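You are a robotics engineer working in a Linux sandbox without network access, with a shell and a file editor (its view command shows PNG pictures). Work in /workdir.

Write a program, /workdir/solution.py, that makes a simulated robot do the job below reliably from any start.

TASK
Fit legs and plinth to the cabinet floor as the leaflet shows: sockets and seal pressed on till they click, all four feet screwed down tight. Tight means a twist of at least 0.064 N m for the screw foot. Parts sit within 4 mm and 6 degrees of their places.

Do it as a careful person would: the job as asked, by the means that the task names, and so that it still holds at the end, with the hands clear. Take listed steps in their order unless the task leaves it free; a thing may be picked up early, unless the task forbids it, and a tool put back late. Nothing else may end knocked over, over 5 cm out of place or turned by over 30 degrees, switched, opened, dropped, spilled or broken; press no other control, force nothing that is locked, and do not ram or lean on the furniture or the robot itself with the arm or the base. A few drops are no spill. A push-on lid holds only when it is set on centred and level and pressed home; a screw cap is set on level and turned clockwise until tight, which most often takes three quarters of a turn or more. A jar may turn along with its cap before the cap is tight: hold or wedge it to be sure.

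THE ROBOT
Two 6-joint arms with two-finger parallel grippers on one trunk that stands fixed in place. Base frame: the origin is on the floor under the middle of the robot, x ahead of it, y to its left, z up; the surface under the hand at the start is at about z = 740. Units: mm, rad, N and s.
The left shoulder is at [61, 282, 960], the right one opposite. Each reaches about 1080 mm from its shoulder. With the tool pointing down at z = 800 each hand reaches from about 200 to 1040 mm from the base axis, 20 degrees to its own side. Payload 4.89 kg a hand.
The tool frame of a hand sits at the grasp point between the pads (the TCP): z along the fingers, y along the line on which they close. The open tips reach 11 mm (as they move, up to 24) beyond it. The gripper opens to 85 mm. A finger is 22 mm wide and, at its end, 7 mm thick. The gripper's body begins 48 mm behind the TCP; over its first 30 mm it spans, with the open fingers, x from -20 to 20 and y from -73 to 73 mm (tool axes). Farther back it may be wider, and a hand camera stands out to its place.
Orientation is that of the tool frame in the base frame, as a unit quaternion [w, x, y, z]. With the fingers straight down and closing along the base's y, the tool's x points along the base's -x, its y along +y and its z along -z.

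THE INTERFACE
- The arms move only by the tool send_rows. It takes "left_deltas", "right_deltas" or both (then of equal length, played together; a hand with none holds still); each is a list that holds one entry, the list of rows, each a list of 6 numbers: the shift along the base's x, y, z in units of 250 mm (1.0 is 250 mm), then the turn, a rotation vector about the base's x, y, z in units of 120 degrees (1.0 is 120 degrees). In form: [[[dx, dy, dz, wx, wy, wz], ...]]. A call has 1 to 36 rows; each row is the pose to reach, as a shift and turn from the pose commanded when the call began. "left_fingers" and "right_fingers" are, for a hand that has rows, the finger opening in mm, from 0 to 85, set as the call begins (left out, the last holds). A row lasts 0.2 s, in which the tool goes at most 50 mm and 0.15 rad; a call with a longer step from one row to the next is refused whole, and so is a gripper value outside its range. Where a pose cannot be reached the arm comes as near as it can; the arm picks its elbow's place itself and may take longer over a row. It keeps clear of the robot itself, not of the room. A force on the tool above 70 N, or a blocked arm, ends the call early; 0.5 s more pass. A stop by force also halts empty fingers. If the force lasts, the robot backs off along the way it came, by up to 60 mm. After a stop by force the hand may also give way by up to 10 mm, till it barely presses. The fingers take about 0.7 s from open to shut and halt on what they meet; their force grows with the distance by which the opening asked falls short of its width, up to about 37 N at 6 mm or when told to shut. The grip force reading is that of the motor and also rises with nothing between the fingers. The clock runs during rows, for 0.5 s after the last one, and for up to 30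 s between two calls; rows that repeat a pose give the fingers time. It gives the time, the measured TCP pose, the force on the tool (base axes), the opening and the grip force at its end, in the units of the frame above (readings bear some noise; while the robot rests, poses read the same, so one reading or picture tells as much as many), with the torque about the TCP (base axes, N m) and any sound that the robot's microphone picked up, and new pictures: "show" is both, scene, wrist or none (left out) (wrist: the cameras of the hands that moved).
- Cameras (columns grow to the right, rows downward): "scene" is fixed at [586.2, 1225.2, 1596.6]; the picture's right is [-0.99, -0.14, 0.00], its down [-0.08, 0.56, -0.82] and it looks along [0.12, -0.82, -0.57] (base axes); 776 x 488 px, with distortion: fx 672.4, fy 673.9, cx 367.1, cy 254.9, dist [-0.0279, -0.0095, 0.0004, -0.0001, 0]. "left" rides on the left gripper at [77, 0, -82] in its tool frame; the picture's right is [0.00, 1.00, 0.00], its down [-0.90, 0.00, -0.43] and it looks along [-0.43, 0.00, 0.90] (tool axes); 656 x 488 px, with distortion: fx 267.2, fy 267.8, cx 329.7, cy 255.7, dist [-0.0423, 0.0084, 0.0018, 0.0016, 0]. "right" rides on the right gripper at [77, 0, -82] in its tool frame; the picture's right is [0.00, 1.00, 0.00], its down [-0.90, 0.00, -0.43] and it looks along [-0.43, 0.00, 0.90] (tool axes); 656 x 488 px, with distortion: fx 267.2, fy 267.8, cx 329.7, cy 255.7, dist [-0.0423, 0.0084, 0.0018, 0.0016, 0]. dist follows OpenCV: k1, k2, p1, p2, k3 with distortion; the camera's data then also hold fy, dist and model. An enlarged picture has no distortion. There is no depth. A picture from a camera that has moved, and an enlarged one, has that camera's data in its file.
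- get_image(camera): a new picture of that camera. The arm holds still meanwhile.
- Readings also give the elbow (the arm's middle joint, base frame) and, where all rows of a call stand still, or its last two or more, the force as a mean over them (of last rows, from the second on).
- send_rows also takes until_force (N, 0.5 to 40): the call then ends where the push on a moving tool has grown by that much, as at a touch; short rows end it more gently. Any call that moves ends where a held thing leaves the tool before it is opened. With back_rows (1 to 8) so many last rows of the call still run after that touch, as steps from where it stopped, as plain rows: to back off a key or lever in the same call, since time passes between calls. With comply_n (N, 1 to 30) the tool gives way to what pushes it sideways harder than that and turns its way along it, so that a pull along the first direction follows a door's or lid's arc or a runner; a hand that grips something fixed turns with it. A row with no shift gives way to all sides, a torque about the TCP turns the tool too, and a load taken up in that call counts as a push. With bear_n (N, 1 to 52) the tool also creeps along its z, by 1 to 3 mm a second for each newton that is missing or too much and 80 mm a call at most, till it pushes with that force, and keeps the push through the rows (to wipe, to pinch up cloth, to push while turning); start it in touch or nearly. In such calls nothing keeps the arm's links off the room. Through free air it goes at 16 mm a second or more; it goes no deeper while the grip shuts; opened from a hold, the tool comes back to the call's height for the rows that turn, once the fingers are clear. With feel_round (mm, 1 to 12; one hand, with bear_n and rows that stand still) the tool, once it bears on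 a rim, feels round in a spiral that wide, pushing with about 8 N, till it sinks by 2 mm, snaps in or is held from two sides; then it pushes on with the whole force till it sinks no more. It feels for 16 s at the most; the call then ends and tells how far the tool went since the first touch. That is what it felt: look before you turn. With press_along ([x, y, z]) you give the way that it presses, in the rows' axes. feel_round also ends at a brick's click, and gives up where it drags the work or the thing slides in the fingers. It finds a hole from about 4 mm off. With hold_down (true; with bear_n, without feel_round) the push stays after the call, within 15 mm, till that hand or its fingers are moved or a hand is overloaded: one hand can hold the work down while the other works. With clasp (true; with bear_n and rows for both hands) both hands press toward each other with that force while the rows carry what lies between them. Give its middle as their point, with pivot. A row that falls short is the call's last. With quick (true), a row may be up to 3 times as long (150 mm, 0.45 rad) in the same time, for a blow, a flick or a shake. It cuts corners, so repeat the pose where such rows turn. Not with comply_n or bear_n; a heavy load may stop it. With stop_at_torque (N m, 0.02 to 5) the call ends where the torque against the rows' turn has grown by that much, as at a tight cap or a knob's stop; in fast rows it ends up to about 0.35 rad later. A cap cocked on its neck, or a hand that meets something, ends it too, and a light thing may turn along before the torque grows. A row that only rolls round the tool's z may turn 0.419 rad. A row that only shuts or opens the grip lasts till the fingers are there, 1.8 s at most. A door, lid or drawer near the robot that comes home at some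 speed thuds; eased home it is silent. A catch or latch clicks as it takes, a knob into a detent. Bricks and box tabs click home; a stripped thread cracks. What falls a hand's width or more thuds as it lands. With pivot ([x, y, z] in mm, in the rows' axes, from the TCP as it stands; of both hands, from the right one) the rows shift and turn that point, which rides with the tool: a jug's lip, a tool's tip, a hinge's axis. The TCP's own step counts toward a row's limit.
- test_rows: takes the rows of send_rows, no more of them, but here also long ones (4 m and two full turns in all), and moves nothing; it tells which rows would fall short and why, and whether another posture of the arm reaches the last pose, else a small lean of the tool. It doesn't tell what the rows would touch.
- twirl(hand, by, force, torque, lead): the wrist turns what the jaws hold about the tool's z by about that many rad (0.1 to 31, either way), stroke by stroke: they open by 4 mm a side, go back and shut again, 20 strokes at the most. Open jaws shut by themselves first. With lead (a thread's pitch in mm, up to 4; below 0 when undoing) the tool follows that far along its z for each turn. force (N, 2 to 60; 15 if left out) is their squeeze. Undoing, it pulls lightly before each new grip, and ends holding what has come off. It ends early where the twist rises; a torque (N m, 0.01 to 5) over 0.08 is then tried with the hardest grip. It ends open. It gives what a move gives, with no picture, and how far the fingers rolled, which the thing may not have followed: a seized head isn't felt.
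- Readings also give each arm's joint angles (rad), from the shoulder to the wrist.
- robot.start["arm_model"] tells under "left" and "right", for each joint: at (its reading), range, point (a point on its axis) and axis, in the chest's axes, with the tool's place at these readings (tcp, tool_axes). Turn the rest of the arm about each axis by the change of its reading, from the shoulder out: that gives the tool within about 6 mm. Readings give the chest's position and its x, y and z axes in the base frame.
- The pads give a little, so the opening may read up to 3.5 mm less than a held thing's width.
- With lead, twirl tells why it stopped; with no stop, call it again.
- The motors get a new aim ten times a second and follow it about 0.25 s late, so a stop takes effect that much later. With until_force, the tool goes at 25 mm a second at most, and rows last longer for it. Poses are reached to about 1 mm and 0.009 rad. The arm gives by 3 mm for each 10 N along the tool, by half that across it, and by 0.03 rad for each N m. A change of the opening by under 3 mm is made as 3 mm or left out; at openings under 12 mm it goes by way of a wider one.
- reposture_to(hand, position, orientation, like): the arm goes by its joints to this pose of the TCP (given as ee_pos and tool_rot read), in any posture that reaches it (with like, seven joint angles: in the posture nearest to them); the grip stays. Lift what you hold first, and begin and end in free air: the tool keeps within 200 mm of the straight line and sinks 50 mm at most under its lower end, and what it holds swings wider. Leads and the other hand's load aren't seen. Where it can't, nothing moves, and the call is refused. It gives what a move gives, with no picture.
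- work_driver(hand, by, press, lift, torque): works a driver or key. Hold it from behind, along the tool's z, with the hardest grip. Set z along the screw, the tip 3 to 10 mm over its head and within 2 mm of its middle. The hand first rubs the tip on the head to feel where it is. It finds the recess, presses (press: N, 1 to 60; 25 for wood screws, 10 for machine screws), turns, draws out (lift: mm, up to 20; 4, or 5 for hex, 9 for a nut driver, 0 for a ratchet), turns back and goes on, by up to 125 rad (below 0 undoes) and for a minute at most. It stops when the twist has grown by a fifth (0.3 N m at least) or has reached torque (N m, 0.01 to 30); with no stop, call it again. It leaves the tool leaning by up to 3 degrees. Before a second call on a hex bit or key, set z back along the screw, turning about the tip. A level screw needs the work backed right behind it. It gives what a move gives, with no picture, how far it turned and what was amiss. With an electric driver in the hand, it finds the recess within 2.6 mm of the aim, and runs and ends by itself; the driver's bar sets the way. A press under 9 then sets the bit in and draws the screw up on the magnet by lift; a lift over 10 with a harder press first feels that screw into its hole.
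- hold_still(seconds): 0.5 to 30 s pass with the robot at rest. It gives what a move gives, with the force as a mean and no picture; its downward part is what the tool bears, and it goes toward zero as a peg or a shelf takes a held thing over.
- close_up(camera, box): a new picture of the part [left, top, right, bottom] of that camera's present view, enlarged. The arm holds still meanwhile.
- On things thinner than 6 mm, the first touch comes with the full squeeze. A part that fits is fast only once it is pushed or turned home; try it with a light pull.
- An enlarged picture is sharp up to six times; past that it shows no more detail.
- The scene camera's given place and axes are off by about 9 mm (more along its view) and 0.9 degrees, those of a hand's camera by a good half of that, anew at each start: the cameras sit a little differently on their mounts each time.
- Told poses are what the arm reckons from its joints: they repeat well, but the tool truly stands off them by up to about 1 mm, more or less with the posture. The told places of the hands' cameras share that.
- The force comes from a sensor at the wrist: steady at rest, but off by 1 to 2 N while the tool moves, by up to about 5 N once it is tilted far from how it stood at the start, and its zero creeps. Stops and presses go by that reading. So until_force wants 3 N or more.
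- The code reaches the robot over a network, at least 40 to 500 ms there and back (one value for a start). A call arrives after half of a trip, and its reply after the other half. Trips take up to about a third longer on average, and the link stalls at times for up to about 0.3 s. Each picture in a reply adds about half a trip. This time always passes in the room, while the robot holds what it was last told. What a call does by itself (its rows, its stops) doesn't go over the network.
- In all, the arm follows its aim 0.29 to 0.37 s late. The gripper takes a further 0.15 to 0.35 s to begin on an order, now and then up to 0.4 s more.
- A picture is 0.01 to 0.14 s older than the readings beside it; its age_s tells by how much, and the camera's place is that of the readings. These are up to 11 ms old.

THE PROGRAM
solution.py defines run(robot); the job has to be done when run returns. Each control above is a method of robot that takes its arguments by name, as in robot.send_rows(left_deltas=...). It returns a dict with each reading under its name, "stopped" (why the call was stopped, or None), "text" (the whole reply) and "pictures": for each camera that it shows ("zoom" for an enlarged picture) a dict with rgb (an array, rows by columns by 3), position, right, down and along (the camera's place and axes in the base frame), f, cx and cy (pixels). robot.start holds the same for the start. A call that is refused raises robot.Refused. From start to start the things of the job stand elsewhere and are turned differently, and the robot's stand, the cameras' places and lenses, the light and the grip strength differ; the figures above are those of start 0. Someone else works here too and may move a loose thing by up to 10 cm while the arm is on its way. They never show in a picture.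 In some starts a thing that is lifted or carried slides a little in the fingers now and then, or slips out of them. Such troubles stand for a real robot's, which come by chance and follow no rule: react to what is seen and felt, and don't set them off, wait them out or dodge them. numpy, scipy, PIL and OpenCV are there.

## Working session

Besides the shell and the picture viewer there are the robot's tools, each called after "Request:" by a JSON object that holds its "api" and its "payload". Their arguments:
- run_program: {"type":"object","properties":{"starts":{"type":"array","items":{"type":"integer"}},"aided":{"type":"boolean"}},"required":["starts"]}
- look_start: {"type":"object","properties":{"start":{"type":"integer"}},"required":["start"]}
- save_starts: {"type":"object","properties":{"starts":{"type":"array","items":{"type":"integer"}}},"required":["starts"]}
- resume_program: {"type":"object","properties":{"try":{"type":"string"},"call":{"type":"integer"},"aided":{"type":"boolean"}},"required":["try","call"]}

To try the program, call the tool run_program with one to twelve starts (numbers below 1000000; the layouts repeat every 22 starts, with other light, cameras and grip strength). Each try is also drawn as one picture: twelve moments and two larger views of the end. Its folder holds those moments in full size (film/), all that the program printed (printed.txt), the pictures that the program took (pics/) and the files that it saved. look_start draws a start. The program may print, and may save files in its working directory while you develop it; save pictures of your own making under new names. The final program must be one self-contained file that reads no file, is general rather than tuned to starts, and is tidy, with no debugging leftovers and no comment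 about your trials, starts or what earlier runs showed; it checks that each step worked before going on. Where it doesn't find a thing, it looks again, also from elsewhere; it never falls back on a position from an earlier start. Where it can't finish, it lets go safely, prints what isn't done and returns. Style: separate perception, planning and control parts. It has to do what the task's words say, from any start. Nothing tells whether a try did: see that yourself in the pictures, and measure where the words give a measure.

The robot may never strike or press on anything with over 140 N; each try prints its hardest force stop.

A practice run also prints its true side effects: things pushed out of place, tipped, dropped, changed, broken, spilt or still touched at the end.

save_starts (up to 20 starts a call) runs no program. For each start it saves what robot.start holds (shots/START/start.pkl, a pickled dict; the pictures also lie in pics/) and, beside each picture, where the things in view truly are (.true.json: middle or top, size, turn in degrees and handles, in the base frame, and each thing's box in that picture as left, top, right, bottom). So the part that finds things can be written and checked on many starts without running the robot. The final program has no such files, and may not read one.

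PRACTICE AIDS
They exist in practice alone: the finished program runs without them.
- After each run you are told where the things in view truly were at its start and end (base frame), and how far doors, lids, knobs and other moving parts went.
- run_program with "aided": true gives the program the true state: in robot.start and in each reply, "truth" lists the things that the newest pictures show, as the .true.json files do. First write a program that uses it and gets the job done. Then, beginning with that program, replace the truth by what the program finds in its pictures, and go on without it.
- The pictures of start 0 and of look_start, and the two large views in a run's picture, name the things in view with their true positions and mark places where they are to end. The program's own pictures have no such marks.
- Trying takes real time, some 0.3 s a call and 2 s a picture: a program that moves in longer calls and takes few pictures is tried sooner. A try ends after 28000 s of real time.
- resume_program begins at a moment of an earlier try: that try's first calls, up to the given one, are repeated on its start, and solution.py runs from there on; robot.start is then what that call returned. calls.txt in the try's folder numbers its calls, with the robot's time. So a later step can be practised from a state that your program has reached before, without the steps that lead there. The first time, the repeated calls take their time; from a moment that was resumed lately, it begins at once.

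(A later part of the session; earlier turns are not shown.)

```bash
cd /workdir && cat src/c_planning.py src/d_control.py
```

```text
# ======================================================================================
# Planning
# ======================================================================================

class Load:
    """What moves with a hand: the hand itself and maybe a thing that it holds."""

    def __init__(self, gap, shape=None, grasp=None):
        self.points = hand_skin(round(gap))
        if shape:
            self.points = np.r_[self.points, apply(inv(grasp), shape.skin)]
        self.middle = (self.points.min(0) + self.points.max(0)) / 2
        self.radius = norm(self.points - self.middle, axis=1).max()

    def gaps(self, pose, obstacles):
        """How far it stays from each obstacle; from those far off, at least that far."""
        gaps = obstacles.distances(apply(pose, self.middle[None]))[:, 0] - self.radius
        near = gaps < 25
        gaps[near] = obstacles.only(near).distances(apply(pose, self.points)).min(1)
        return gaps

    def clearance(self, pose, obstacles):
        return self.gaps(pose, obstacles).min()


def arm_gaps(kinematics, joints, obstacles):
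    centres, radii = kinematics.balls(joints)
    return (obstacles.distances(centres) - radii).min(1)


def vantage(mount, target, bearing, slant, distance):
    """The tool pose from which its camera sees a target above the fingers.

    The camera looks toward the bearing, slanted from straight down by that many degrees.
    """
    tool = turn("z", bearing) @ turn("y", 17 - slant) @ FINGERS_DOWN
    sight = (turn("z", bearing) @ turn("y", -slant))[:3, :3] @ -UP
    tool[:3, 3] = target - distance * sight - tool[:3, :3] @ mount[:3, 3]
    return tool


def joint_line(kinematics, a, b):
    """Joint angles along a straight move of the joints, a quarter of a fast row apart."""
    shares = np.linspace(0, 1, 13)
    poses = [kinematics.chain(a + share * (b - a))[0] for share in shares]
    steps = [max(norm(q[:3, 3] - p[:3, 3]) / 10.5, norm(turn_between(p, q)) / 0.034, 1e-6)
             for p, q in zip(poses, poses[1:])]
    done = np.r_[0, np.cumsum(steps)]
    return a + np.outer(np.interp(spaced(0, done[-1], 1), done, shares), b - a)


def raised(kinematics, pose, height):
    """The pose lifted to a height, and drawn in as far as the arm's reach needs."""
    inward = (kinematics.base - pose[:3, 3]) * (1, 1, 0)
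    for back in range(0, 200, 10):
        lifted = shift(*(back * inward / norm(inward) + (height - pose[2, 3]) * UP)) @ pose
        if kinematics.solve(lifted)[1] > 2:
            return lifted
    return None


def plan_path(kinematics, start, goal, load, obstacles, berth=0.5):
    """Tool poses, one to a row, from the present joint angles to a goal.

    The path is as low as the obstacles allow, and its rows are shorter where it is tight.
    """
    def gaps(joints):
        pose = kinematics.chain(joints)[0]
        return pose, np.minimum(load.gaps(pose, obstacles),
                                arm_gaps(kinematics, joints, obstacles) + 14)

    end, room = kinematics.solve(goal)
    if room < 0 or gaps(end)[1].min() < berth:
        return None
    ends = gaps(start), gaps(end)

    def leg(a, b, margin):
        steps, rows, i = joint_line(kinematics, a, b), [], 0
        while True:
            pose, free = gaps(steps[i])
            needs = [gap - 2 + margin / 100 * norm(pose[:3, 3] - at[:3, 3]) for at, gap in ends]
            if (free < np.minimum(margin, np.minimum(*needs))).any():
                return None
            rows.append(pose)
            if i == len(steps) - 1:
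                return rows
            i = min(i + int(np.clip(free.min() / 5, 1, 4)), len(steps) - 1)

    first = ends[0][0]
    top = max(first[2, 3], goal[2, 3])
    routes = [[]] + [[raised(kinematics, pose, top + rise) for pose in (first, goal)]
                     for rise in (0, 30, 60, 100, 150, 210, 280)]
    routes = [[start, *(kinematics.solve(via)[0] for via in vias), end]
              for vias in routes if all(via is not None for via in vias)]
    for margin, corners in itertools.product((16, 8, 2), routes):
        legs = list(itertools.takewhile(
            bool, (leg(a, b, margin) for a, b in zip(corners, corners[1:]))))
        if len(legs) == len(corners) - 1:
            return sum(legs, [])[1:-1] + [goal]
    return None


def above(kinematics, tool, load, room):
    """A pose over the given one in which a load is clear of the room's top."""
    height = apply(room.frames[0], room.halves * UP)[0, 2] + 18
    rise = max(height - apply(tool, load.points)[:, 2].min(), 0)
    lifted = raised(kinematics, tool, tool[2, 3] + rise)
    return tool if lifted is None else lifted


APPROACH = 55.0  # how far a hand comes in along its fingers, and goes away
LIFT = 45.0      # how far a thing is lifted straight up
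REGRASP = 5.0    # the cost of setting a thing down and taking it anew

# Where the fingers may pinch: the point, the directions about z in which they may close, the
# width there, how far the tips may go beyond the point (best first), and a cost.
ALL_ROUND = range(0, 360, 15)
GRIP_SITES = {
    SOCKET: [((0, 0, 18), ALL_ROUND, 44, (11, 6), 0.0), ((0, 0, 22), ALL_ROUND, 44, (6,), 0.5),
             ((0, 0, 2.5), (0, 180), 50, (12, 6), 2.0), ((0, 0, 2.5), (90, 270), 66, (12, 6), 2.0)],
    TUBE: [((0, 0, 64), ALL_ROUND, 32, (18, 12, 7), 0.0), ((0, 0, 84), ALL_ROUND, 32, (12,), 1.5),
           ((0, 0, 36), ALL_ROUND, 32, (10,), 1.5), ((0, 0, 25), ALL_ROUND, 32, (7,), 3.5),
           ((0, 0, 7), range(0, 360, 90), 22, (7,), 3.5)],
    CLIP: [((0, 0, 7), ALL_ROUND, 42, (5.3, 2.4), 0.0)],
    FOOT: [((0, 0, 29), ALL_ROUND, 54, (14, 7), 0.0), ((0, 0, 12), ALL_ROUND, 40, (9,), 1.0)],
    BOARD: [((x, 0, 95), (0, 180), 16, (18,), (x / 30) ** 2) for x in range(-80, 81, 20)],
    SEAL: [((x, 0, 7), (0, 180), 23, (9, 5.3, 2.4), (x / 30) ** 2) for x in range(-80, 81, 20)],
}
TILTS = [0, 180] + [side * tilt for side in (-1, 1)
                    for tilt in (*range(10, 61, 10), *range(75, 180, 15))]


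@dataclass
class Grasps:
    """The ways to hold a shape: tool poses in its frame, the widths gripped and their costs."""
    poses: np.ndarray
    widths: np.ndarray
    costs: np.ndarray


@functools.lru_cache(maxsize=None)
def grasps_of(shape):
    found = []
    for point, directions, width, depths, cost in GRIP_SITES[shape]:
        skin = np.r_[hand_skin(width + 3), hand_skin(width + 18)]
        for tilt, (rank, depth) in itertools.product(TILTS, enumerate(depths)):
            # A shallow grip of a slanted hand takes the thing near the pads' leading corners.
            aside = 6 * np.sign(round(np.sin(np.radians(2 * tilt)), 2)) * (depth < 6.5)
            slanted = (turn("y", tilt) @ FINGERS_DOWN
                       @ shift(aside, 0, depth - finger_reach(width)))
            for direction in directions:
                pose = shift(*point) @ turn("z", direction) @ slanted
                if (shape.solids.distance(apply(pose, skin)).min() > 1
                        and hand_solids(width + 3).distance(apply(inv(pose), shape.skin)).min() > 1):
                    found.append((pose, width, cost + 0.5 * rank))
    return Grasps(*map(np.array, zip(*found)))


class Station:
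    """A pose of a thing, with what it costs each arm to hold it there by each of its grasps."""

    def __init__(self, arms, shape, pose, obstacles, rise=LIFT, extra=0.0, seat=None, grasps=None):
        self.arms, self.pose, self.rise, self.seat = arms, pose, rise, seat
        self.obstacles, self.near = obstacles, obstacles.near(shape.centre(pose), 330)
        self.grasps = grasps or grasps_of(shape)
        self.tools = pose @ self.grasps.poses
        self.costs = np.full((len(arms), len(self.tools)), np.inf)
        down = self.tools[:, 2, 2] < 0.1
        tools = self.tools[down]
        stops = np.array([tools, shift(z=rise) @ tools, tools @ shift(z=-APPROACH)])
        for costs, arm in zip(self.costs, arms):
            joints, room = arm.kinematics.solve(stops)
            costs[down] = (np.where(room.min(0) > 1, 2 * ramp(room.min(0), 16, 1), np.inf)
                           + ((180 - lean(tools)) / 60) ** 2 + (joints[0, :, 5] / 3) ** 2)
        self.costs += extra
        self.crowding = functools.lru_cache(maxsize=None)(self.crowding)

    def crowding(self, grasp):
        """What it costs that the hand comes near other things, and how wide it may open."""
        tool, width = self.tools[grasp], self.grasps.widths[grasp]

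        def gaps(poses, opening):
            least = np.full(len(self.near.halves), np.inf)
            for pose in poses:
                if least.min() > 1:
                    points = apply(pose, hand_skin(opening))
                    least = np.minimum(least, self.near.distances(points).min(1))
            return least

        shares = np.array([0, 0.3, 0.65, 1])
        shut = gaps((shift(z=rise) @ tool for rise in self.rise * shares), width)
        for opening, cost in ((width + 18, 0), (width + 8, 2)) if shut.min() > 1 else ():
            wide = gaps((tool @ shift(z=-back) for back in APPROACH * shares), opening)
            if wide.min() > 1:
                return cost + ramp(np.minimum(shut, wide), 7, 1).sum(), opening
        self.costs[:, grasp] = np.inf
        return np.inf, None

    def surcharge(self, number, grasp):
        """The costs of an arm's grasp that take long to work out."""
        cost, _ = self.crowding(grasp)
        if cost < np.inf:
            kinematics = self.arms[number].kinematics
            joints, _ = kinematics.solve(self.tools[grasp])
            if arm_gaps(kinematics, joints, self.obstacles).min() < 4:
                cost = self.costs[number, grasp] = np.inf
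        return cost


@dataclass
class Transfer:
    """One arm takes a thing by one grasp and brings it to a station."""
    thing: Thing
    arm: object
    grasp: np.ndarray
    width: float
    openings: tuple  # of the fingers, before they take the thing and as they let it go
    lift: float
    end: Station
    cost: float
    aim: np.ndarray = None  # where the thing is to be let go, if that was measured beforehand


def transfer_bounds(start, ends):
    return np.array([end.costs for end in ends]) + start.costs + start.grasps.costs


def best_transfer(thing, start, ends, limit=np.inf):
    """The cheapest transfer from a station to any of the others, if one is under the limit."""
    bounds, best, patience = transfer_bounds(start, ends), None, 80
    for index in np.argsort(bounds, axis=None):
        which, number, grasp = np.unravel_index(index, bounds.shape)
        cost, patience = bounds[which, number, grasp], patience - (best is not None)
        if cost >= limit or not patience:
            break
        cost += start.surcharge(number, grasp)
        if cost < limit:
            cost += ends[which].surcharge(number, grasp)
        if cost < limit:
            limit = cost
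            best = Transfer(thing, start.arms[number], start.grasps.poses[grasp],
                            start.grasps.widths[grasp],
                            (start.crowding(grasp)[1], ends[which].crowding(grasp)[1]),
                            start.rise, ends[which], cost)
    return best


def start_station(arms, scene, thing):
    """The station where a thing lies; it is lifted until it is free of what it sits in or on."""
    obstacles = scene.obstacles(thing)
    free = (rise for rise in (LIFT, 70, 95) if obstacles.distance(thing.skin + (rise - 10) * UP).min() > -2)
    return Station(arms, thing.shape, thing.pose, obstacles, next(free, LIFT))


def seat_stations(arms, scene, shape, seat, obstacles):
    """The stations at which a part may be let go on a seat."""
    joint, grasps = JOINTS[shape], grasps_of(shape)
    extra = ((180 - lean(grasps.poses)) / joint.slant) ** 2
    if shape is TUBE:
        eye = (grasps.poses @ arms[0].mount)[:, :3, 3]
        extra += 8 * ramp(np.hypot(eye[:, 0], eye[:, 1]) / np.abs(eye[:, 2] - 24), 0.55, 0.3)
    return [Station(arms, shape, scene.seat(shape, seat) @ twin @ release, obstacles,
                    joint.entry - release[2, 3] + 15, extra + cost, seat)
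            for twin in shape.twins() for release, cost in joint.releases]


def resting_turns(thing):
    """The ways in which a thing rests on a level surface."""
    up = thing.pose[2, :3]
    rolls = [turn("z", roll - np.degrees(np.arctan2(up[1], up[0]))) for roll in range(0, 360, 90)]
    others = {SOCKET: [turn("x", 97), turn("x", -97)],
              TUBE: [turn("y", -90) @ roll for roll in rolls],
              FOOT: [turn("y", -74) @ roll for roll in rolls]}
    return [np.eye(4)] + (others.get(thing.shape, []) if lean(thing.pose) > 45 else [])


def resting_places(scene, thing, on_floor=True):
    """Poses in which a thing can be set down in the clear: left, right and on the floor."""
    shape, obstacles = thing.shape, scene.obstacles(thing)
    spots = grid(np.arange(-120, 121, 10.0), np.arange(-540, 541, 10.0), [0.0])
    side = np.abs(spots[:, 1])
    spots[:, 2] = np.select([side < 150, side < 445], [0, TRAY_Z], BENCH_Z)
    spots = spots[(np.abs(side - 150) > 50) & (np.abs(side - 445) > 50)]
    places = apply(scene.floor.pose, spots)
    merit = (sum(obstacles.distance(places + UP * height) for height in (40, 80, 120))
             - 0.05 * spots[:, 0] - 0.02 * np.abs(spots[:, 1]))
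    corners = np.concatenate(list(shape.solids.corners()))
    for zone in [spots[:, 1] > 150, spots[:, 1] < -150] + [spots[:, 2] == 0] * on_floor:
        place = places[zone][merit[zone].argmax()]
        near = obstacles.near(place, shape.radius + 40)
        for rest, yaw in itertools.product(resting_turns(thing), range(0, 360, 30)):
            pose = turn("z", heading(scene.floor.pose) + yaw) @ rest @ shift(*-shape.middle)
            pose = shift(*place - UP * apply(pose, corners)[:, 2].min()) @ pose
            skin = apply(pose, shape.skin)
            under = skin * (1, 1, 0) + UP * (place[2] - 1)
            if near.distance(skin + 10 * UP).min() > 9 and np.mean(near.distance(under) < 0) > 0.85:
                yield pose


def in_the_way(scene, shape, seat):
    """The loose things that lie on a seat or close beside it."""
    part = shape.solids.moved(scene.seat(shape, seat))
    return [thing for thing in scene.loose()
            if part.distance(thing.skin).min() < 20 and thing.centre[2] > scene.floor.pose[2, 3]]


def plan_clearing(arms, scene, thing):
    """A transfer that takes a thing out of the way."""
    obstacles = scene.obstacles(thing)
    rests = [Station(arms, thing.shape, pose, obstacles)
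             for pose in resting_places(scene, thing, on_floor=False)]
    return rests and best_transfer(thing, start_station(arms, scene, thing), rests)


def plan_rest(scene, transfer):
    """A station at which a hand can set down what it holds, and its opening there."""
    thing, held = transfer.thing, Grasps(transfer.grasp[None], np.array([transfer.width]), np.zeros(1))
    obstacles = scene.obstacles(thing)
    rests = [Station([transfer.arm], thing.shape, pose, obstacles, grasps=held)
             for pose in resting_places(scene, thing)]
    offers = [(rest.costs[0, 0] + rest.surcharge(0, 0), rest) for rest in rests
              if rest.costs[0, 0] < np.inf]
    cost, rest = min(offers, key=lambda offer: offer[0], default=(np.inf, None))
    return (rest, rest.crowding(0)[1]) if cost < np.inf else None


def plan_transfer(arms, scene, shape, seat):
    """The next transfer toward a seat, for whichever loose part gets there most easily.

    It ends on the seat, or at a resting place from where a better grasp can be had.
    """
    blocking = in_the_way(scene, shape, seat)
    for thing in blocking:
        if thing.shape is not shape or len(blocking) > 1:
            return plan_clearing(arms, scene, thing)
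    things = blocking or scene.loose(shape)
    ends = seat_stations(arms, scene, shape, seat, scene.obstacles(*blocking))
    starts = [start_station(arms, scene, thing) for thing in things]
    best, limit = None, np.inf
    for thing, start in zip(things, starts):
        best = best_transfer(thing, start, ends, limit) or best
        limit = best.cost if best else limit
    for thing, start in zip(things, starts):
        if limit < REGRASP + 5:
            break
        obstacles = scene.obstacles(thing)
        rests = [Station(arms, thing.shape, pose, obstacles) for pose in resting_places(scene, thing)]
        detours = [30 + lean(rest.pose) / 5 if lean(rest.pose) < lean(thing.pose) - 30 else np.inf
                   for rest in rests]
        bounds = [transfer_bounds(start, [rest]).min() + REGRASP
                  + min(transfer_bounds(rest, ends).min(), detour)
                  for rest, detour in zip(rests, detours)]
        for k in np.argsort(bounds)[:40]:
            first = bounds[k] < limit and best_transfer(thing, start, [rests[k]], limit - REGRASP)
            if first:
                second = best_transfer(thing, rests[k], ends, limit - REGRASP - first.cost)
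                first.cost += REGRASP + (second.cost if second else detours[k])
                if first.cost < limit:
                    best, limit = first, first.cost
    return best


def plan_lookouts(arm, transfer, marks, obstacles):
    """Poses near the seat from which the camera sees the marks past what is held, best first."""
    shape, end = transfer.thing.shape, transfer.end
    hover = shift(z=end.rise) @ end.pose @ transfer.grasp
    hiders = (finger_solids(transfer.width + 4) + PALM
              + shape.solids.grown(3).moved(inv(transfer.grasp)))
    fixed = obstacles.near(marks.mean(0), 250).grown(-1.5)
    offers = []
    for offset in grid(np.arange(-80, 81, 20), np.arange(-80, 81, 20), (0, 20, 45)):
        tool = shift(*offset) @ hover
        if arm.kinematics.solve(tool)[1] > 2:
            view = arm.sight(tool)
            seen = (view.frames(*view.project(marks), 20)
                    & ~(hiders.moved(tool) + fixed).hide(marks, view.eye))
            offers.append((seen.mean() - norm(offset) / 400, tool))
    least = min(arm.load.clearance(hover, obstacles) - 1, 9)
    for _, tool in sorted(offers, key=lambda offer: -offer[0]):
        way = [shift(z=60) @ tool, *(blend(tool, hover, share) for share in (0, 0.25, 0.5, 0.75))]
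        if all(arm.load.clearance(pose, obstacles) > least for pose in way):
            yield tool


def plan_from_above(arms, point, pad, opening, obstacles):
    """The arm and the most upright tool pose that bring a point of the tool onto a given point.

    pad(slant) is that point in the tool's frame.
    """
    for slant in (*range(12), *range(15, 46, 5)):
        offers = []
        for arm in arms:
            way = point - arm.kinematics.base
            tool = (shift(*point) @ spin([0, 0, np.arctan2(way[1], way[0])]) @ turn("y", -slant)
                    @ FINGERS_DOWN @ shift(*-np.array(pad(slant))))
            room = arm.kinematics.solve(np.array([tool, shift(z=20) @ tool]))[1].min()
            if room > 1.5 and Load(opening).clearance(tool, obstacles) > 1:
                offers.append((room, arm, tool))
        if offers:
            return max(offers, key=lambda offer: offer[0])[1:]
    return None


def follow_marks(pose, marks, moved):
    """The pose shifted and turned on the level, as the marks have moved."""
    marks, moved = np.concatenate(marks), np.concatenate(moved)
    a, b = marks - marks.mean(0), moved - moved.mean(0)
    yaw = np.arctan2(np.cross(a, b)[:, 2].sum(), (a * b)[:, :2].sum())
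    return nudge(pose, np.r_[(moved - marks).mean(0)[:2], 0, 0, 0, yaw], marks.mean(0))


# ======================================================================================
# Control
# ======================================================================================

class Trouble(Exception):
    """A step did not work out as planned."""


class Arm:
    """One arm with its gripper and its camera."""

    def __init__(self, robot, side):
        self.robot, self.side = robot, side
        self.kinematics = Kinematics(robot.start, side)
        self.note(robot.start)
        self.sample = View(robot.start["pictures"][side])
        self.mount = inv(self.pose) @ self.sample.told
        self.correction = np.eye(4)
        self.load = Load(WIDE_OPEN)
        self.width = None
        self.sounds = []

    def note(self, reply):
        """Take over the readings of a reply."""
        side, self.reply = self.side, reply
        self.pose = shift(*reply[side + "_ee_pos"])
        self.pose[:3, :3] = Rotation.from_quat(np.roll(reply[side + "_tool_rot"], -1)).as_matrix()
        self.joints = np.array(reply[side + "_joint angles"])[Kinematics.FREE]
        self.gap = reply[side + "_finger_gap"]
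        self.force = np.array(reply.get(side + "_mean force", reply[side + "_force"]))

    def solids(self):
        _, corners = self.kinematics.chain(self.joints)
        return (hand_solids(round(self.gap)).moved(self.pose)
                + joined(rod_between(a, b, 65).grown(10) for a, b in zip(corners, corners[1:])))

    def sight(self, tool):
        """A view that only tells where things would show with the tool in this pose."""
        self.sample.pose = tool @ self.mount @ self.correction
        return self.sample

    def view(self, picture):
        hand = (finger_solids(round(self.gap)) + PALM).moved(self.pose)
        return View(picture, self.correction, hand)

    def look(self):
        return self.view(self.robot.get_image(camera=self.side)["pictures"][self.side])

    def zoom(self, points):
        """An enlarged picture that frames these points."""
        size = self.sample.size
        pixels = self.sight(self.pose).project(points)[0].clip(0, size)
        half = np.clip(((np.ptp(pixels, axis=0) + 30) / size).max(), 1 / 5, 0.98) * size / 2
        middle = np.clip((pixels.min(0) + pixels.max(0)) / 2, half, size - half)
        frame = [int(value) for value in (*(middle - half), *(middle + half))]
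        return self.view(self.robot.close_up(camera=self.side, box=frame)["pictures"]["zoom"])

    def call(self, name, **arguments):
        """Give the robot an order; tell whether it was carried out to its end."""
        try:
            self.note(getattr(self.robot, name)(**arguments))
        except self.robot.Refused as refusal:
            raise Trouble(f"the robot refused: {refusal}") from None
        text = self.reply["text"]
        self.sounds += [line for line in text.splitlines() if line.startswith("heard")]
        if self.reply["stopped"] or "out of reach" in text or "heard" in text:  # DEV
            log("    !", [l[:130] for l in text.splitlines() if any(k in l for k in ("stopped", "reach", "heard", "felt", "roll", "stroke", "feel"))])  # DEV
        CLOCK[0] = self.reply["clock"]  # DEV
        if self.width and self.gap < self.width - 7:
            self.width = None
            raise Trouble(f"the {self.side} hand has lost what it held")
        return not self.reply["stopped"] and "out of reach" not in text

    def play(self, poses, fingers=None, **options):
        """Send the tool through poses, one to a row; tell whether it got to the last."""
        if fingers is not None:
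            options[self.side + "_fingers"] = float(fingers)
        while poses:
            lead = self.line(poses[0], 48, 0.145)[:-1]
            batch = list(itertools.takewhile(
                lambda pose: norm(turn_between(self.pose, pose)) < 2.8, (lead + poses)[:36]))
            poses = (lead + poses)[len(batch):]
            rows = [np.r_[(pose[:3, 3] - self.pose[:3, 3]) / 250,
                          turn_between(self.pose, pose) / np.radians(120)].tolist()
                    for pose in batch]
            if not self.call("send_rows", **{self.side + "_deltas": [rows]}, **options):
                return False
        return True

    def line(self, goal, step, angle=0.06):
        rows = max(norm(goal[:3, 3] - self.pose[:3, 3]) / step,
                   norm(turn_between(self.pose, goal)) / angle, 1e-6)
        return [blend(self.pose, goal, share) for share in spaced(0, 1, 1 / rows)[1:]]

    def follow(self, path, **options):
        if not self.play(path + path[-1:], **options):
            raise Trouble(f"the {self.side} arm was stopped on its way")

    def move(self, goal):
        """Go straight to a pose nearby, and make up for what the arm falls short."""
        self.follow(self.line(goal, 14))
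        if norm(goal[:3, 3] - self.pose[:3, 3]) > 0.2 or norm(turn_between(self.pose, goal)) > 2e-3:
            self.follow([goal])

    def way_to(self, goal, obstacles, berth=0.5):
        return plan_path(self.kinematics, self.joints, goal, self.load, obstacles, berth)

    def travel(self, goal, obstacles, wary=False):
        """Go round the obstacles to a pose; a wary move is slow and ends at any touch."""
        path = self.way_to(goal, obstacles)
        if path is None:
            raise Trouble(f"there is no free way for the {self.side} arm")
        self.follow(path, **({"until_force": 8} if wary else {}))

    def grope(self, goal, force, step=5.0):
        """Go slowly to a pose, but stop at a touch; tell whether the way was free."""
        return self.play(self.line(goal, step), until_force=force)

    def grip(self, width):
        """Shut the fingers; tell whether they hold something of that width."""
        self.play([self.pose], fingers=0)
        self.width = width if abs(self.gap + 1 - width) < 4 else None
        return self.width is not None

    def open(self, opening):
        self.width, self.load = None, Load(opening)
        if abs(self.gap - opening) > 1.5:
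            self.play([self.pose], fingers=opening)

    def weigh(self):
        """The steady reading of the force sensor."""
        self.play([self.pose] * 2)
        return self.force

    def press(self, force, poses=None, **options):
        """Bear straight down, standing still or going through poses."""
        self.play(poses or [self.pose] * 12, bear_n=float(force), press_along=[0, 0, -1], **options)

    def unload(self, zero):
        """Let the arm spring back, till the tool bears no more than it did in free air."""
        for _ in range(6):
            strain = (self.weigh() - zero)[2]
            if strain < 3:
                break
            self.play([shift(z=0.33 * (strain - 1)) @ self.pose] * 2)

    def heard(self, *words):
        return any(word in sound for sound in self.sounds for word in words)
```

```bash
cd /workdir && cat src/b_perception.py
```

```text
# ======================================================================================
# Perception
# ======================================================================================

def camera_pose(picture):
    pose = shift(*picture["position"])
    axes = np.array([picture["right"], picture["down"], picture["along"]]).T
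    pose[:3, :3] = Rotation.from_matrix(axes).as_matrix()
    return pose


class View:
    """A picture freed of distortion, with its camera's place and what blocks its sight."""

    def __init__(self, picture, correction=np.eye(4), blockers=Solids()):
        self.f, self.centre = picture["f"], np.array([picture["cx"], picture["cy"]])
        self.rgb = np.ascontiguousarray(picture["rgb"])
        self.size = np.array(self.rgb.shape[1::-1])
        self.told, self.blockers = camera_pose(picture), blockers
        self.pose = self.told @ correction
        if "dist" in picture:
            (cx, cy), f = self.centre, self.f
            given, wanted = (np.array([[f, 0, cx], [0, fy, cy], [0, 0, 1.0]])
                             for fy in (picture.get("fy", f), f))
            maps = cv2.initUndistortRectifyMap(given, np.array(picture["dist"], float), None,
                                               wanted, tuple(self.size), cv2.CV_32FC1)
            self.rgb = cv2.remap(self.rgb, *maps, cv2.INTER_CUBIC, borderMode=cv2.BORDER_REPLICATE)

    @property
    def eye(self):
        return self.pose[:3, 3]

    def correct(self, correction):
        self.pose = self.told @ correction
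        self.__dict__.pop("blind", None)

    def project(self, points):
        """Pixel places and depths of points."""
        local = (points - self.eye) @ self.pose[:3, :3]
        depth = local[..., 2]
        return local[..., :2] * (self.f / np.maximum(depth, 2.0))[..., None] + self.centre, depth

    def on_plane(self, pixels, plane):
        """Where the rays through pixels meet the xy plane of a pose, in that pose's frame."""
        camera = inv(plane) @ self.pose
        rays = np.c_[(pixels - self.centre) / self.f, np.ones(len(pixels))] @ camera[:3, :3].T
        return camera[:3, 3] - rays * (camera[2, 3] / rays[:, 2:])

    def frames(self, pixels, depth, margin=0.0):
        return ((pixels > margin) & (pixels < self.size - 1 - margin)).all(-1) & (depth > 20)

    def silhouette(self, solids):
        mask = np.zeros(self.rgb.shape[:2], np.uint8)
        for corners in solids.corners():
            pixels, depth = self.project(corners)
            if depth.min() > 0:
                outline = cv2.convexHull(np.rint(pixels.clip(-9e3, 9e3) * 8).astype(np.int32))
                cv2.fillConvexPoly(mask, outline, 1, shift=3)
        return mask > 0

    def blind(self):
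        return self.silhouette(self.blockers.grown(1.5))

    def slopes(self):
        """The structure tensor of the picture, with colour counting more than brightness."""
        root = np.sqrt(self.rgb.astype(np.float32) + 4)
        mixed = cv2.GaussianBlur(2 * root - 1.2 * root.mean(2, keepdims=True), (0, 0), 0.7)
        dx, dy = (cv2.Scharr(mixed, -1, *order, scale=1 / 32) for order in ((1, 0), (0, 1)))
        return np.dstack([(dx * dx - dy * dy).mean(2), 2 * (dx * dy).mean(2)])

    def edges_across(self, pixels, normals, reach):
        """Offsets (px) and strengths (0 to 1) of the best edges along each normal."""
        offsets = np.arange(-reach - 1, reach + 2)
        places = (pixels[:, None] + offsets[:, None] * normals[:, None]).astype(np.float32)
        tensor = cv2.remap(self.slopes, places, None, cv2.INTER_LINEAR)
        nx, ny = normals.T[..., None]
        slope = np.sqrt(np.maximum(tensor[..., 0] * (nx * nx - ny * ny)
                                   + tensor[..., 1] * 2 * nx * ny, 0))
        before, here, after = slope[:, :-2], slope[:, 1:-1], slope[:, 2:]
        peaks = np.where((here > before) & (here >= after), here, 0)
        fine = offsets[1:-1] + (before - after) / np.minimum(2 * (before + after - 2 * here), -1e-6)
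        best = np.argsort(-peaks / (1 + np.abs(offsets[1:-1]) / reach), axis=1)[:, :4]
        fine, peaks = (np.take_along_axis(values, best, 1) for values in (fine, peaks))
        return np.where(peaks > 0, fine, 0), peaks ** 2 / (peaks ** 2 + 0.2 ** 2)

    def read(self, image, points):
        """The values of a per-pixel image at points, and which of the points are in sight."""
        matrix = inv(self.pose)[:3].astype(np.float32)
        x, y, z = matrix[:, :3] @ points.T.astype(np.float32) + matrix[:, 3:]
        scale = np.float32(self.f) / np.maximum(z, 2)
        (cx, cy), (width, height) = (self.centre + 0.5).tolist(), self.size.tolist()
        column, row = (x * scale + cx).astype(np.int32), (y * scale + cy).astype(np.int32)
        sight = (column > 0) & (column < width) & (row > 0) & (row < height) & (z > 20)
        index = np.where(sight, row * width + column, 0)
        return image.reshape(-1, *image.shape[2:])[index], sight & ~self.blind.ravel()[index]


def find_floor(views, height):
    """The rough pose of the cabinet floor: a white panel with a yellow stripe along one side."""
    step = 5.0
    xs, ys = np.arange(350, 1250, step), np.arange(-700, 700, step)
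    points = grid(xs, ys, [height])
    white, yellow, seen = np.zeros((3, len(points)), np.float32)
    for view in views:
        colour, sight = view.read(view.rgb, points)
        red, green, blue = colour.T + 1.0
        bright = green > 0.7 * np.percentile(green[sight], 98) if sight.any() else sight
        white += sight * np.where(bright & (blue > 0.82 * red), 1.0, -1.0)
        yellow += sight & bright & (green > 0.8 * red) & (blue < 0.7 * green)
        seen += sight
    white, yellow = ((m / np.maximum(seen, 1)).reshape(len(xs), -1) for m in (white, yellow))
    span = np.arange(-225, 226, step)
    best = -np.inf, None
    for angle in range(0, 360, 5):
        x, y, _ = apply(turn("z", -angle), grid(span, span, [0.0])).T.reshape(3, len(span), -1)
        beyond = np.maximum(abs(x) - 130, abs(y) - 150)
        stripe = (beyond < 0) & (abs(x - np.mean(STRIPE)) < 12)
        panel, rim = (beyond < 0) & ~stripe, (beyond > 5) & (beyond < 30)
        score = (cv2.filter2D(white, -1, panel / panel.sum() - 0.5 * rim / rim.sum())
                 + cv2.filter2D(yellow, -1, stripe / stripe.sum()))
        i, j = np.unravel_index(score.argmax(), score.shape)
        if score[i, j] > best[0]:
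            best = score[i, j], shift(xs[i], ys[j], height) @ turn("z", angle)
    return best[1] if best[0] > 0.8 else None


def dark_spots(view):
    """Centres of the small dark spots on bright ground in a picture."""
    grey = cv2.cvtColor(view.rgb, cv2.COLOR_RGB2GRAY).astype(np.float32) + 1
    ground = cv2.morphologyEx(grey, cv2.MORPH_CLOSE,
                              cv2.getStructuringElement(cv2.MORPH_ELLIPSE, (25, 25)))
    shade = grey / ground
    _, _, stats, _ = cv2.connectedComponentsWithStats((shade < 0.7).astype(np.uint8))
    spots = []
    for x, y, width, height, area in stats[1:]:
        patch = np.s_[y - 2:y + height + 2, x - 2:x + width + 2]
        if (10 < area < 400 and area > 0.5 * width * height and min(x, y) >= 2
                and not view.blind[patch].any()):
            row, column = ndimage.center_of_mass(np.clip((0.92 - shade[patch]) / 0.4, 0, 1))
            spots.append((x - 2 + column, y - 2 + row))
    return np.reshape(spots, (-1, 2))


def match_holes(view, floor):
    """The floor's holes that a picture shows: their places on the floor and in the picture."""
    spots = dark_spots(view)
    places = view.on_plane(spots, floor)
    near = (np.abs(places[:, :2]) < (150, 190)).all(1)
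    spots, places = spots[near], places[near]
    best = np.empty((0, 3)), np.empty((0, 2))
    for angle, place, hole in itertools.product((0, -7, 7, -14, 14), places, HOLES):
        if norm(place - hole) < 60:
            holes = apply(turn("z", angle), HOLES - hole) + place
            gaps = norm(places[None] - holes[:, None], axis=2)
            found = gaps.min(1) < 13
            if found.sum() > max(len(best[0]), 4):
                best = HOLES[found], spots[gaps.argmin(1)[found]]
    return best


def calibrate(views, floor):
    """How a hand's camera truly sits and where the floor lies, from pictures of its holes."""
    matches = [(view, *match_holes(view, floor)) for view in views]
    matches = [match for match in matches if len(match[1])]
    if len(matches) < 3:
        return None

    def unpack(x):
        return (shift(*x[:3]) @ spin(x[3:6] / 1e3),
                floor @ shift(*x[6:9]) @ spin([0, 0, x[9] / 1e3]))

    def errors(x):
        correction, pose = unpack(x)
        found = [x[:6] / (50, 50, 50, 100, 100, 100)]
        for view, holes, spots in matches:
            view.pose = view.told @ correction
            found.append((view.project(apply(pose, holes))[0] - spots).ravel())
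        return np.concatenate(found)

    rough = optimize.least_squares(errors, np.zeros(10), loss="soft_l1")
    fine = optimize.least_squares(errors, rough.x, loss="cauchy", f_scale=0.4)
    return unpack(fine.x) if np.median(np.abs(errors(fine.x))) < 0.5 else None


@dataclass
class Fit:
    """A pose found in pictures; quality is the share of the expected edges that show there."""
    pose: np.ndarray
    quality: float
    samples: int

    @property
    def merit(self):
        """Grows with each edge sample that shows, and falls with each that does not."""
        return (self.quality - 0.25) * self.samples


def edge_evidence(shape, pose, view, others, reach):
    """For each edge sample in sight: its pixel shift per twist, and the edges found near it."""
    outline = shape.outline(apply(inv(pose), view.eye[None])[0])
    points, ways = apply(pose, outline[:, :3]), outline[:, 3:] @ pose[:3, :3].T
    pixels, depth = view.project(points)
    keep = view.frames(pixels, depth, 4)
    if keep.any():
        hiders = shape.solids.grown(-0.7).moved(pose) + view.blockers + others
        keep[keep] = ~hiders.hide(points[keep], view.eye)
    across = np.cross(points - view.eye, ways)
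    keep &= norm(across, axis=1) > 0.25 * norm(points - view.eye, axis=1)
    if not keep.any():
        return None
    points, pixels, depth, across = points[keep], pixels[keep], depth[keep], across[keep]
    normals = (across @ view.pose[:3, :3])[:, :2]
    length = norm(normals, axis=1, keepdims=True)
    gain = across / length * (view.f / depth[:, None])
    jacobian = np.c_[gain, np.cross(points - apply(pose, shape.middle[None]), gain)]
    span = max(3, int(reach * view.f / depth.mean() + 1))
    return jacobian, *view.edges_across(pixels, normals / length, span)


def fit_edges(shape, guess, views, others=Solids(), reaches=(5, 3, 1.5), slack=(10, 0.3)):
    """Draw a shape's edges onto those of the pictures.

    The reaches (mm) are how far each round searches. The slack is how far the guess may be off,
    in mm and rad, as one pair or for each of the six freedoms in the base axes.
    """
    stiffness = np.diag(1 / np.repeat(slack, 6 // len(slack)) ** 2)
    pose, moved = guess, np.zeros(6)
    for reach in reaches:
        found = [edge_evidence(shape, pose, view, others, reach) for view in views]
        found = [evidence for evidence in found if evidence]
        if not found:
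            return Fit(guess, 0.0, 0)
        jacobian, offsets, strengths = map(np.concatenate, zip(*found))
        scale = norm(jacobian[:, :3], axis=1, keepdims=True)
        twist = np.zeros(6)
        for share in (0.6, 0.5, 0.4, 0.3, 0.25, 0.2, 0.2, 0.2):
            spread = np.maximum(share * reach * scale, 0.6)
            errors = offsets - (jacobian @ twist)[:, None]
            belief = strengths * np.exp(-0.5 * (errors / spread) ** 2)
            weights = belief / (belief.sum(1, keepdims=True) + 0.25) / spread ** 2 / 8
            twist = np.linalg.solve((jacobian.T * weights.sum(1)) @ jacobian + stiffness,
                                    jacobian.T @ (weights * offsets).sum(1) - stiffness @ moved)
        moved += twist
        pose = nudge(pose, twist, apply(pose, shape.middle[None])[0])
    errors = (offsets - (jacobian @ twist)[:, None]) / np.maximum(0.6 * scale, 0.8)
    return Fit(pose, (strengths * np.exp(-0.5 * errors ** 2)).max(1).mean(), len(offsets))


def ramp(values, low, high):
    return np.clip((values - low) / (high - low), 0, 1)


def tray_colour(view, floor):
    """The logarithm of the wooden tray's colour in a picture, or None if too little shows."""
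    places = grid(np.arange(-160, 161, 10), np.r_[-440:-170:10, 180:441:10], [TRAY_Z])
    colours, sight = view.read(view.rgb, apply(floor, places))
    colours = np.log(colours[sight] + 6.0)
    if len(colours) < 40:
        return None
    warmth = colours[:, 0] - colours[:, 2]
    return np.median(colours[warmth >= np.percentile(warmth, 25)], axis=0)


def add_tones(view, tray):
    """Give a view maps of how surely each pixel shows wood, red, blue or white.

    Colours are taken relative to the tray's, which cancels the camera's cast and exposure.
    """
    colour = np.log(cv2.GaussianBlur(view.rgb.astype(np.float32), (0, 0), 0.7) + 6) - tray
    r, g, b = np.moveaxis(colour.astype(np.float32), 2, 0)
    red = ramp(r - 2 * g + b, 0.2, 0.45)
    wood = ramp(r - b, -0.37, -0.25) * (1 - red) * ramp(g, -1.3, -0.9)
    view.tones = {"red": red, "wood": wood, "blue": ramp(r - b, -0.52, -0.64),
                  "white": ramp(g, 0.5, 0.75) * (1 - wood), "pale": ramp(g, 0.1, 0.5) * (1 - wood)}


def find_leaflet(views, floor):
    """The pose of the leaflet, which leans on its stand beyond the floor's stripe."""
    slope = turn("y", -60)
    rim = square_edge(0, 297, -210, 210, 0, 45)
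    inner, outer = (apply(slope, rim[:, :3] + by * np.cross(rim[:, 3:], UP)) for by in (-9, 9))
    best = floor @ shift(250, 0, BENCH_Z + 5)
    for moves in (grid(np.arange(-110, 111, 12), np.arange(-380, 381, 12), np.arange(-28, 29, 4)),
                  grid(np.arange(-12, 13, 3), np.arange(-12, 13, 3), np.arange(-4, 5, 1))):
        turns = {angle: turn("z", angle) for angle in set(moves[:, 2])}
        poses = np.array([turns[angle] for angle in moves[:, 2]])
        poses[:, :2, 3] = moves[:, :2]
        poses = best @ poses
        total, count = np.zeros((2, len(poses)))
        for view in views:
            (a, sight_a), (b, sight_b) = (
                view.read(view.tones["pale"], apply(poses, ring).reshape(-1, 3))
                for ring in (inner, outer))
            total += ((a - b) * sight_a * sight_b).reshape(len(poses), -1).sum(1)
            count += (sight_a & sight_b).reshape(len(poses), -1).sum(1)
        best = poses[np.argmax(total / (count + 100))]
    fit = fit_edges(LEAFLET, best, views, reaches=(8, 4, 2), slack=(20, 20, 1, 0.01, 0.01, 0.1))
    return fit.pose if fit.quality > 0.3 else None


def emptiness(view, tone, floor, known):
    """Per pixel: how surely no thing of this tone lies along its ray, and how much that tells."""
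    tones = view.tones
    panel = view.silhouette(FLOOR.solids.moved(floor))
    bare = np.maximum(tones["wood"], tones["white"] * panel)
    empty = {"grey": bare, "red": 1 - tones["red"], "white": 1 - tones["white"],
             "blue": np.maximum(bare, 0.6 * (1 - tones["blue"]))}[tone]
    coarse = grid(*(np.arange(0, size, 4) + 1.5 for size in view.size))
    ground = view.on_plane(coarse, floor @ shift(z=BENCH_Z))
    ahead = view.project(apply(floor @ shift(z=BENCH_Z), ground))[1] > 0
    bench = ahead & (BENCH.distance(ground + UP * BENCH_Z) < 0.1)
    bench = cv2.resize(bench.reshape(-1, len(range(0, view.size[1], 4))).T.astype(np.uint8),
                       tuple(view.size), interpolation=cv2.INTER_NEAREST)
    telling = (bench > 0) & ~view.silhouette(known) | (tone in ("red", "blue"))
    return np.dstack([empty, np.maximum(empty, telling)])


class Hull:
    """The room that things of one tone may fill, carved out of a block by many pictures."""

    STEP = 4.0

    def __init__(self, tone, views, floor, region, known):
        low, high = region
        self.frame = floor @ shift(*low)
        axes = [np.arange(0, size, self.STEP, np.float32) for size in np.subtract(high, low)]
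        points = apply(self.frame.astype(np.float32), grid(*axes))
        fill, cells = np.zeros(len(points), np.float32), np.arange(len(points))
        votes = np.zeros((len(points), 2), np.float32)
        for number, view in enumerate(views):
            vote, sight = view.read(emptiness(view, tone, floor, known), points)
            away = points - view.eye.astype(np.float32)
            votes += vote * (sight * ramp(np.einsum("ij,ij->i", away, away), 64e4, 16e4))[:, None]
            if number % 2:
                left = np.flatnonzero(votes[:, 0] < 1.2 + 0.45 * votes[:, 1])
                points, cells, votes = points[left], cells[left], votes[left]
        share = ramp((votes[:, 0] + 0.8) / (votes[:, 1] + 1.4), 0.5, 0.22)
        solids = known + (BENCH + TRAY).moved(floor)
        for part in np.array_split(np.flatnonzero(share), len(share) // 50000 + 1):
            fill[cells[part]] = share[part] * (solids.distance(points[part]) > 1.5)
        self.fill = fill.reshape([len(axis) for axis in axes])

    def clear(self, solids):
        cells = np.argwhere(self.fill > 0)
        for part in np.array_split(cells, len(cells) // 50000 + 1):
            taken = solids.distance(apply(self.frame, part * self.STEP)) < 3
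            self.fill[tuple(part[taken].T)] = 0

    def proposals(self, shape, places, each):
        """For each of the most likely places, poses in which a shape fills the hull well."""
        if shape.radius > 100:
            return self.long_proposals(shape)
        turns, inside, shell = template(shape)
        margin = int(shape.radius / self.STEP) + 6
        fill = np.pad(np.uint8(self.fill * 255), margin)
        strides, flat = np.array(fill.strides, np.int32), fill.ravel()
        inside, shell = (np.rint(p / self.STEP).astype(np.int32) @ strides for p in (inside, shell))

        def scores(cell, which=slice(None)):
            index = np.int32((cell + margin) @ strides)
            return flat[index + inside[which]].mean(1) - 0.7 * flat[index + shell[which]].mean(1)

        thick = ndimage.uniform_filter(self.fill, 5 if shape.tone == "grey" else 7)[::2, ::2, ::2]
        cells = 2 * np.argwhere(thick > (0.5 if shape.tone == "grey" else 0.07))
        rough = np.array([scores(cell, slice(None, None, 1 + len(turns) // 300)).max()
                          for cell in cells])
        found = []
        while len(cells) and len(found) < places and rough.max() > 30:
            around = cells[rough.argmax()] + grid(*[(-1, 0, 1)] * 3)
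            fine = np.array([scores(cell) for cell in around])
            poses = []
            for k in np.argsort(-fine.max(0) - 20 * turns[:, 2, 2] ** 9)[:25 * each]:
                pose = self.frame @ shift(*around[fine[:, k].argmax()] * self.STEP) @ turns[k]
                if len(poses) < each and all(shape.differs(pose, old)[1] > 28 for old in poses):
                    poses.append(pose)
            found.append(poses)
            far = norm(cells - around[13], axis=1) * self.STEP > 24
            cells, rough = cells[far], rough[far]
        return found

    def long_proposals(self, shape):
        """Poses that lay a long shape along the main axes of each large lump of the hull."""
        labels, count = ndimage.label(self.fill > 0.5, np.ones((3, 3, 3)))
        sizes = np.bincount(labels.ravel())[1:]
        poses = []
        for label in 1 + np.argsort(-sizes)[:3]:
            points = apply(self.frame, np.argwhere(labels == label) * self.STEP)
            if len(points) < 150:
                break
            _, axes = np.linalg.eigh(np.cov(points.T))
            frame = np.eye(4)
            level = np.cross(UP, axes[:, 2]) / norm(np.cross(UP, axes[:, 2]))
            frame[:3, :3] = np.array([axes[:, 2], level, np.cross(axes[:, 2], level)]).T
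            local = points @ frame[:3, :3]
            frame[:3, 3] = frame[:3, :3] @ np.percentile(local, (2, 98), axis=0).mean(0)
            poses.append([frame @ shift(y=aside) @ turn("x", roll) @ shift(z=-shape.middle[2])
                          for roll in (0, 90) for aside in (0, -13, 13, -26, 26)])
        return poses


@functools.lru_cache(maxsize=None)
def template(shape):
    """Turns of a shape about its centre, with points inside it and just around it for each."""
    step = 12 if shape is TUBE else 18
    rolls = [0] if shape.round else np.arange(0, 360 / shape.folds, step)
    turns = np.array([
        turn("z", bearing) @ turn("y", tilt) @ turn("z", roll - bearing)
        for tilt in np.linspace(0, 180, 2 * round(90 / step) + 1)
        for bearing in np.linspace(0, 360, max(1, round(360 * np.sin(np.radians(tilt)) / step)),
                                   endpoint=False)
        for roll in rolls])
    points = shape.middle + np.random.default_rng(0).uniform(-1, 1, (20000, 3)) * shape.radius
    depth = np.maximum(shape.solids.distance(points), -shape.bore.distance(points))
    turns = turns @ shift(*-points[depth < 0].mean(0))
    ways = np.array([(turn("z", 137.5 * i) @ turn("y", rise))[:3, 0]
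                     for i, rise in enumerate(np.linspace(-35, 25, 70))])
    corners = apply(turns, np.concatenate(list(shape.solids.corners())))
    rim = np.take_along_axis(corners, (corners @ ways.T).argmax(1)[..., None], 1)
    return turns, apply(turns, points[(depth < -1) & (depth > -7)][:70]), rim + 4 * ways


def best_views(views, point, count=8):
    """The views that show a point largest."""
    seeing = [view for view in views if view.read(view.blind, point[None])[1][0]]
    return sorted(seeing, key=lambda view: norm(view.eye - point) / view.f)[:count]


def best_fit(shape, guesses, views, others):
    """The best fit from rough guesses, and from the turned poses that it is easily taken for."""
    middle = shape.centre(guesses[0])
    views, others = best_views(views, middle), others.near(middle, shape.radius + 60)
    best = max((fit_edges(shape, guess, views, others, (11, 7, 4, 2.5, 1.5)) for guess in guesses),
               key=lambda fit: fit.merit)
    rivals = [fit_edges(shape, best.pose @ twist, views, others, (6, 3, 1.5))
              for twist in shape.lookalikes if best.quality > 0.24]
    return max([best] + rivals, key=lambda fit: fit.quality * fit.samples ** 0.15)


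def find_things(wanted, views, floor, region, known):
    """Find things in a region of the floor's frame; wanted is a list of their shapes.

    Clear cases are taken first, and what is left is searched for with more and more care.
    """
    wanted, found = list(wanted), []
    fixed = (BENCH + TRAY + FIXTURES + FLOOR.solids).grown(-1).moved(floor)
    panel = box(-142, 142, -162, 162, -18, 12).moved(floor)
    for tone in ("blue", "white", "red", "grey"):
        hull = None
        for each, least in ((1, 0.5), (4, 0.45), (12, 0.36)):
            shapes = [shape for shape in dict.fromkeys(wanted) if shape.tone == tone]
            if not shapes:
                break
            hull = hull or Hull(tone, views, floor, region,
                                known + panel if tone == "white" else known)
            fits = [(shape, best_fit(shape, guesses, views, known + fixed)) for shape in shapes
                    for guesses in hull.proposals(shape, wanted.count(shape) + 2 + each // 2, each)]
            for shape, fit in sorted(fits, key=lambda pair: -pair[1].merit):
                skin = apply(fit.pose, shape.skin)
                clash = (known.distance(skin) < 0) | (fixed.distance(skin) < -3)
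                rests = (known + fixed).distance(skin).min() < 6
                if shape in wanted and fit.quality > least and clash.mean() < 0.06 and rests:
                    wanted.remove(shape)
                    found.append(Thing(shape, fit.pose))
                    log('  found', shape.name, shape.centre(fit.pose).round(1), f'lean {lean(fit.pose):.0f} q {fit.quality:.2f}')  # DEV
                    known += shape.solids.moved(fit.pose)
                    hull.clear(shape.solids.moved(fit.pose))
    return found


@dataclass(eq=False)
class Thing:
    """A part of the kit; seat is the number of the seat that it has been fitted to."""
    shape: Shape
    pose: np.ndarray
    seat: int = None
    snapped: bool = False

    @property
    def centre(self):
        return self.shape.centre(self.pose)

    @property
    def skin(self):
        return apply(self.pose, self.shape.skin)

    @property
    def solids(self):
        return self.shape.solids.moved(self.pose)


class Scene:
    """Where things are believed to be."""

    REGION = (-215, -600, -30), (330, 600, 130)

    def __init__(self, floor):
        self.floor = Thing(FLOOR, floor)
        self.leaflet = None
        self.things = []
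        self.missed = []  # places where a thing has been looked for in vain

    def loose(self, shape=None):
        return [thing for thing in self.things
                if thing.seat is None and shape in (None, thing.shape)]

    def fitted(self):
        return [thing for thing in self.things if thing.seat is not None]

    def missing(self):
        """The shapes of the parts whose place is not known."""
        return [shape for shape, seats in SEATS.items()
                for _ in seats[sum(thing.shape is shape for thing in self.things):]]

    def seat(self, shape, number):
        return self.floor.pose @ SEATS[shape][number]

    def rise_over_seat(self, thing, number):
        """How high a thing is over a seat; infinite if it is not in line with it."""
        seat = self.seat(thing.shape, number)
        offset = thing.centre - thing.shape.centre(seat)
        in_line = norm(offset[:2]) < 6 and thing.shape.differs(thing.pose, seat)[1] < 6
        return offset[2] if in_line and offset[2] > -5 else np.inf

    def marks(self, shape, number):
        """The hosts of a part, each with those of its edge points that lie where the part enters."""
        zone = JOINTS[shape].zone.moved(self.seat(shape, number))
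        edges = [(host, apply(host.pose, host.shape.edges[:, :3]))
                 for host in [self.floor] + self.fitted()]
        found = [(host, points[zone.distance(points) < 0]) for host, points in edges]
        return [(host, points) for host, points in found if len(points)]

    def furniture(self):
        """What stands fixed, or the room in which the leaflet may stand while it is not found."""
        fixed = (BENCH + TRAY + FIXTURES).moved(self.floor.pose)
        if self.leaflet:
            return fixed + self.leaflet.solids
        return fixed + box(200, 495, -600, 600, -90, 240).moved(self.floor.pose)

    def obstacles(self, but=None):
        return self.furniture() + joined(thing.solids for thing in [self.floor] + self.things
                                         if thing is not but)

    def headroom(self):
        """The room in which a thing may stand unseen, and which an empty hand keeps out of."""
        return box(-400, 700, -800, 800, -400, 112).moved(self.floor.pose)

    def refit(self, thing, views, slack, guesses=(), reaches=((3, 1.5, 1), (7, 4, 2, 1.5, 1))):
        """Fit a thing anew, near to where it is believed to be or to other guesses."""
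        others = self.obstacles(thing).near(thing.centre, thing.shape.radius + 150).grown(-1)
        fits = [fit_edges(thing.shape, guess, views, others, rounds, slack)
                for guess in (thing.pose, *guesses) for rounds in reaches]
        return max(fits, key=lambda fit: fit.quality * fit.samples ** 0.15 + 0.05 * (fit is fits[0]))

    def gone(self, views):
        """The loose things that near views should show in their places, but do not."""
        gone = []
        for thing in self.loose():
            near = [view for view in best_views(views, thing.centre)
                    if norm(view.eye - thing.centre) < 440]
            fit = self.refit(thing, near, (1.5, 0.03), reaches=[(3, 1.5)])
            doubted = any(norm(thing.centre - place) < 4 for place in self.missed)
            if fit.samples > 60 and fit.quality < 0.45: log("   watch", thing.shape.name, thing.centre.round(), f"{fit.quality:.2f}/{fit.samples}")  # DEV
            if fit.samples > 60 and fit.quality < 0.25 and not doubted:
                gone.append(thing)
        return gone

    def forget(self, thing):
        self.things.remove(thing)
        self.missed.append(thing.centre)

    def discover(self, views):
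        """Bring the scene up to date with pictures taken from many sides."""
        floor = self.floor.pose
        trays = [tray_colour(view, floor) for view in views]
        views = [view for view, tray in zip(views, trays) if tray is not None]
        for view, tray in zip(views, (tray for tray in trays if tray is not None)):
            add_tones(view, tray)
        if not self.leaflet:
            pose = find_leaflet(views, floor)
            self.leaflet = None if pose is None else Thing(LEAFLET, pose)
        for thing in self.gone(views):
            self.forget(thing)
        known = joined(thing.solids for thing in [self.leaflet, *self.things] if thing)
        self.things += find_things(self.missing(), views, floor, self.REGION, known)
```

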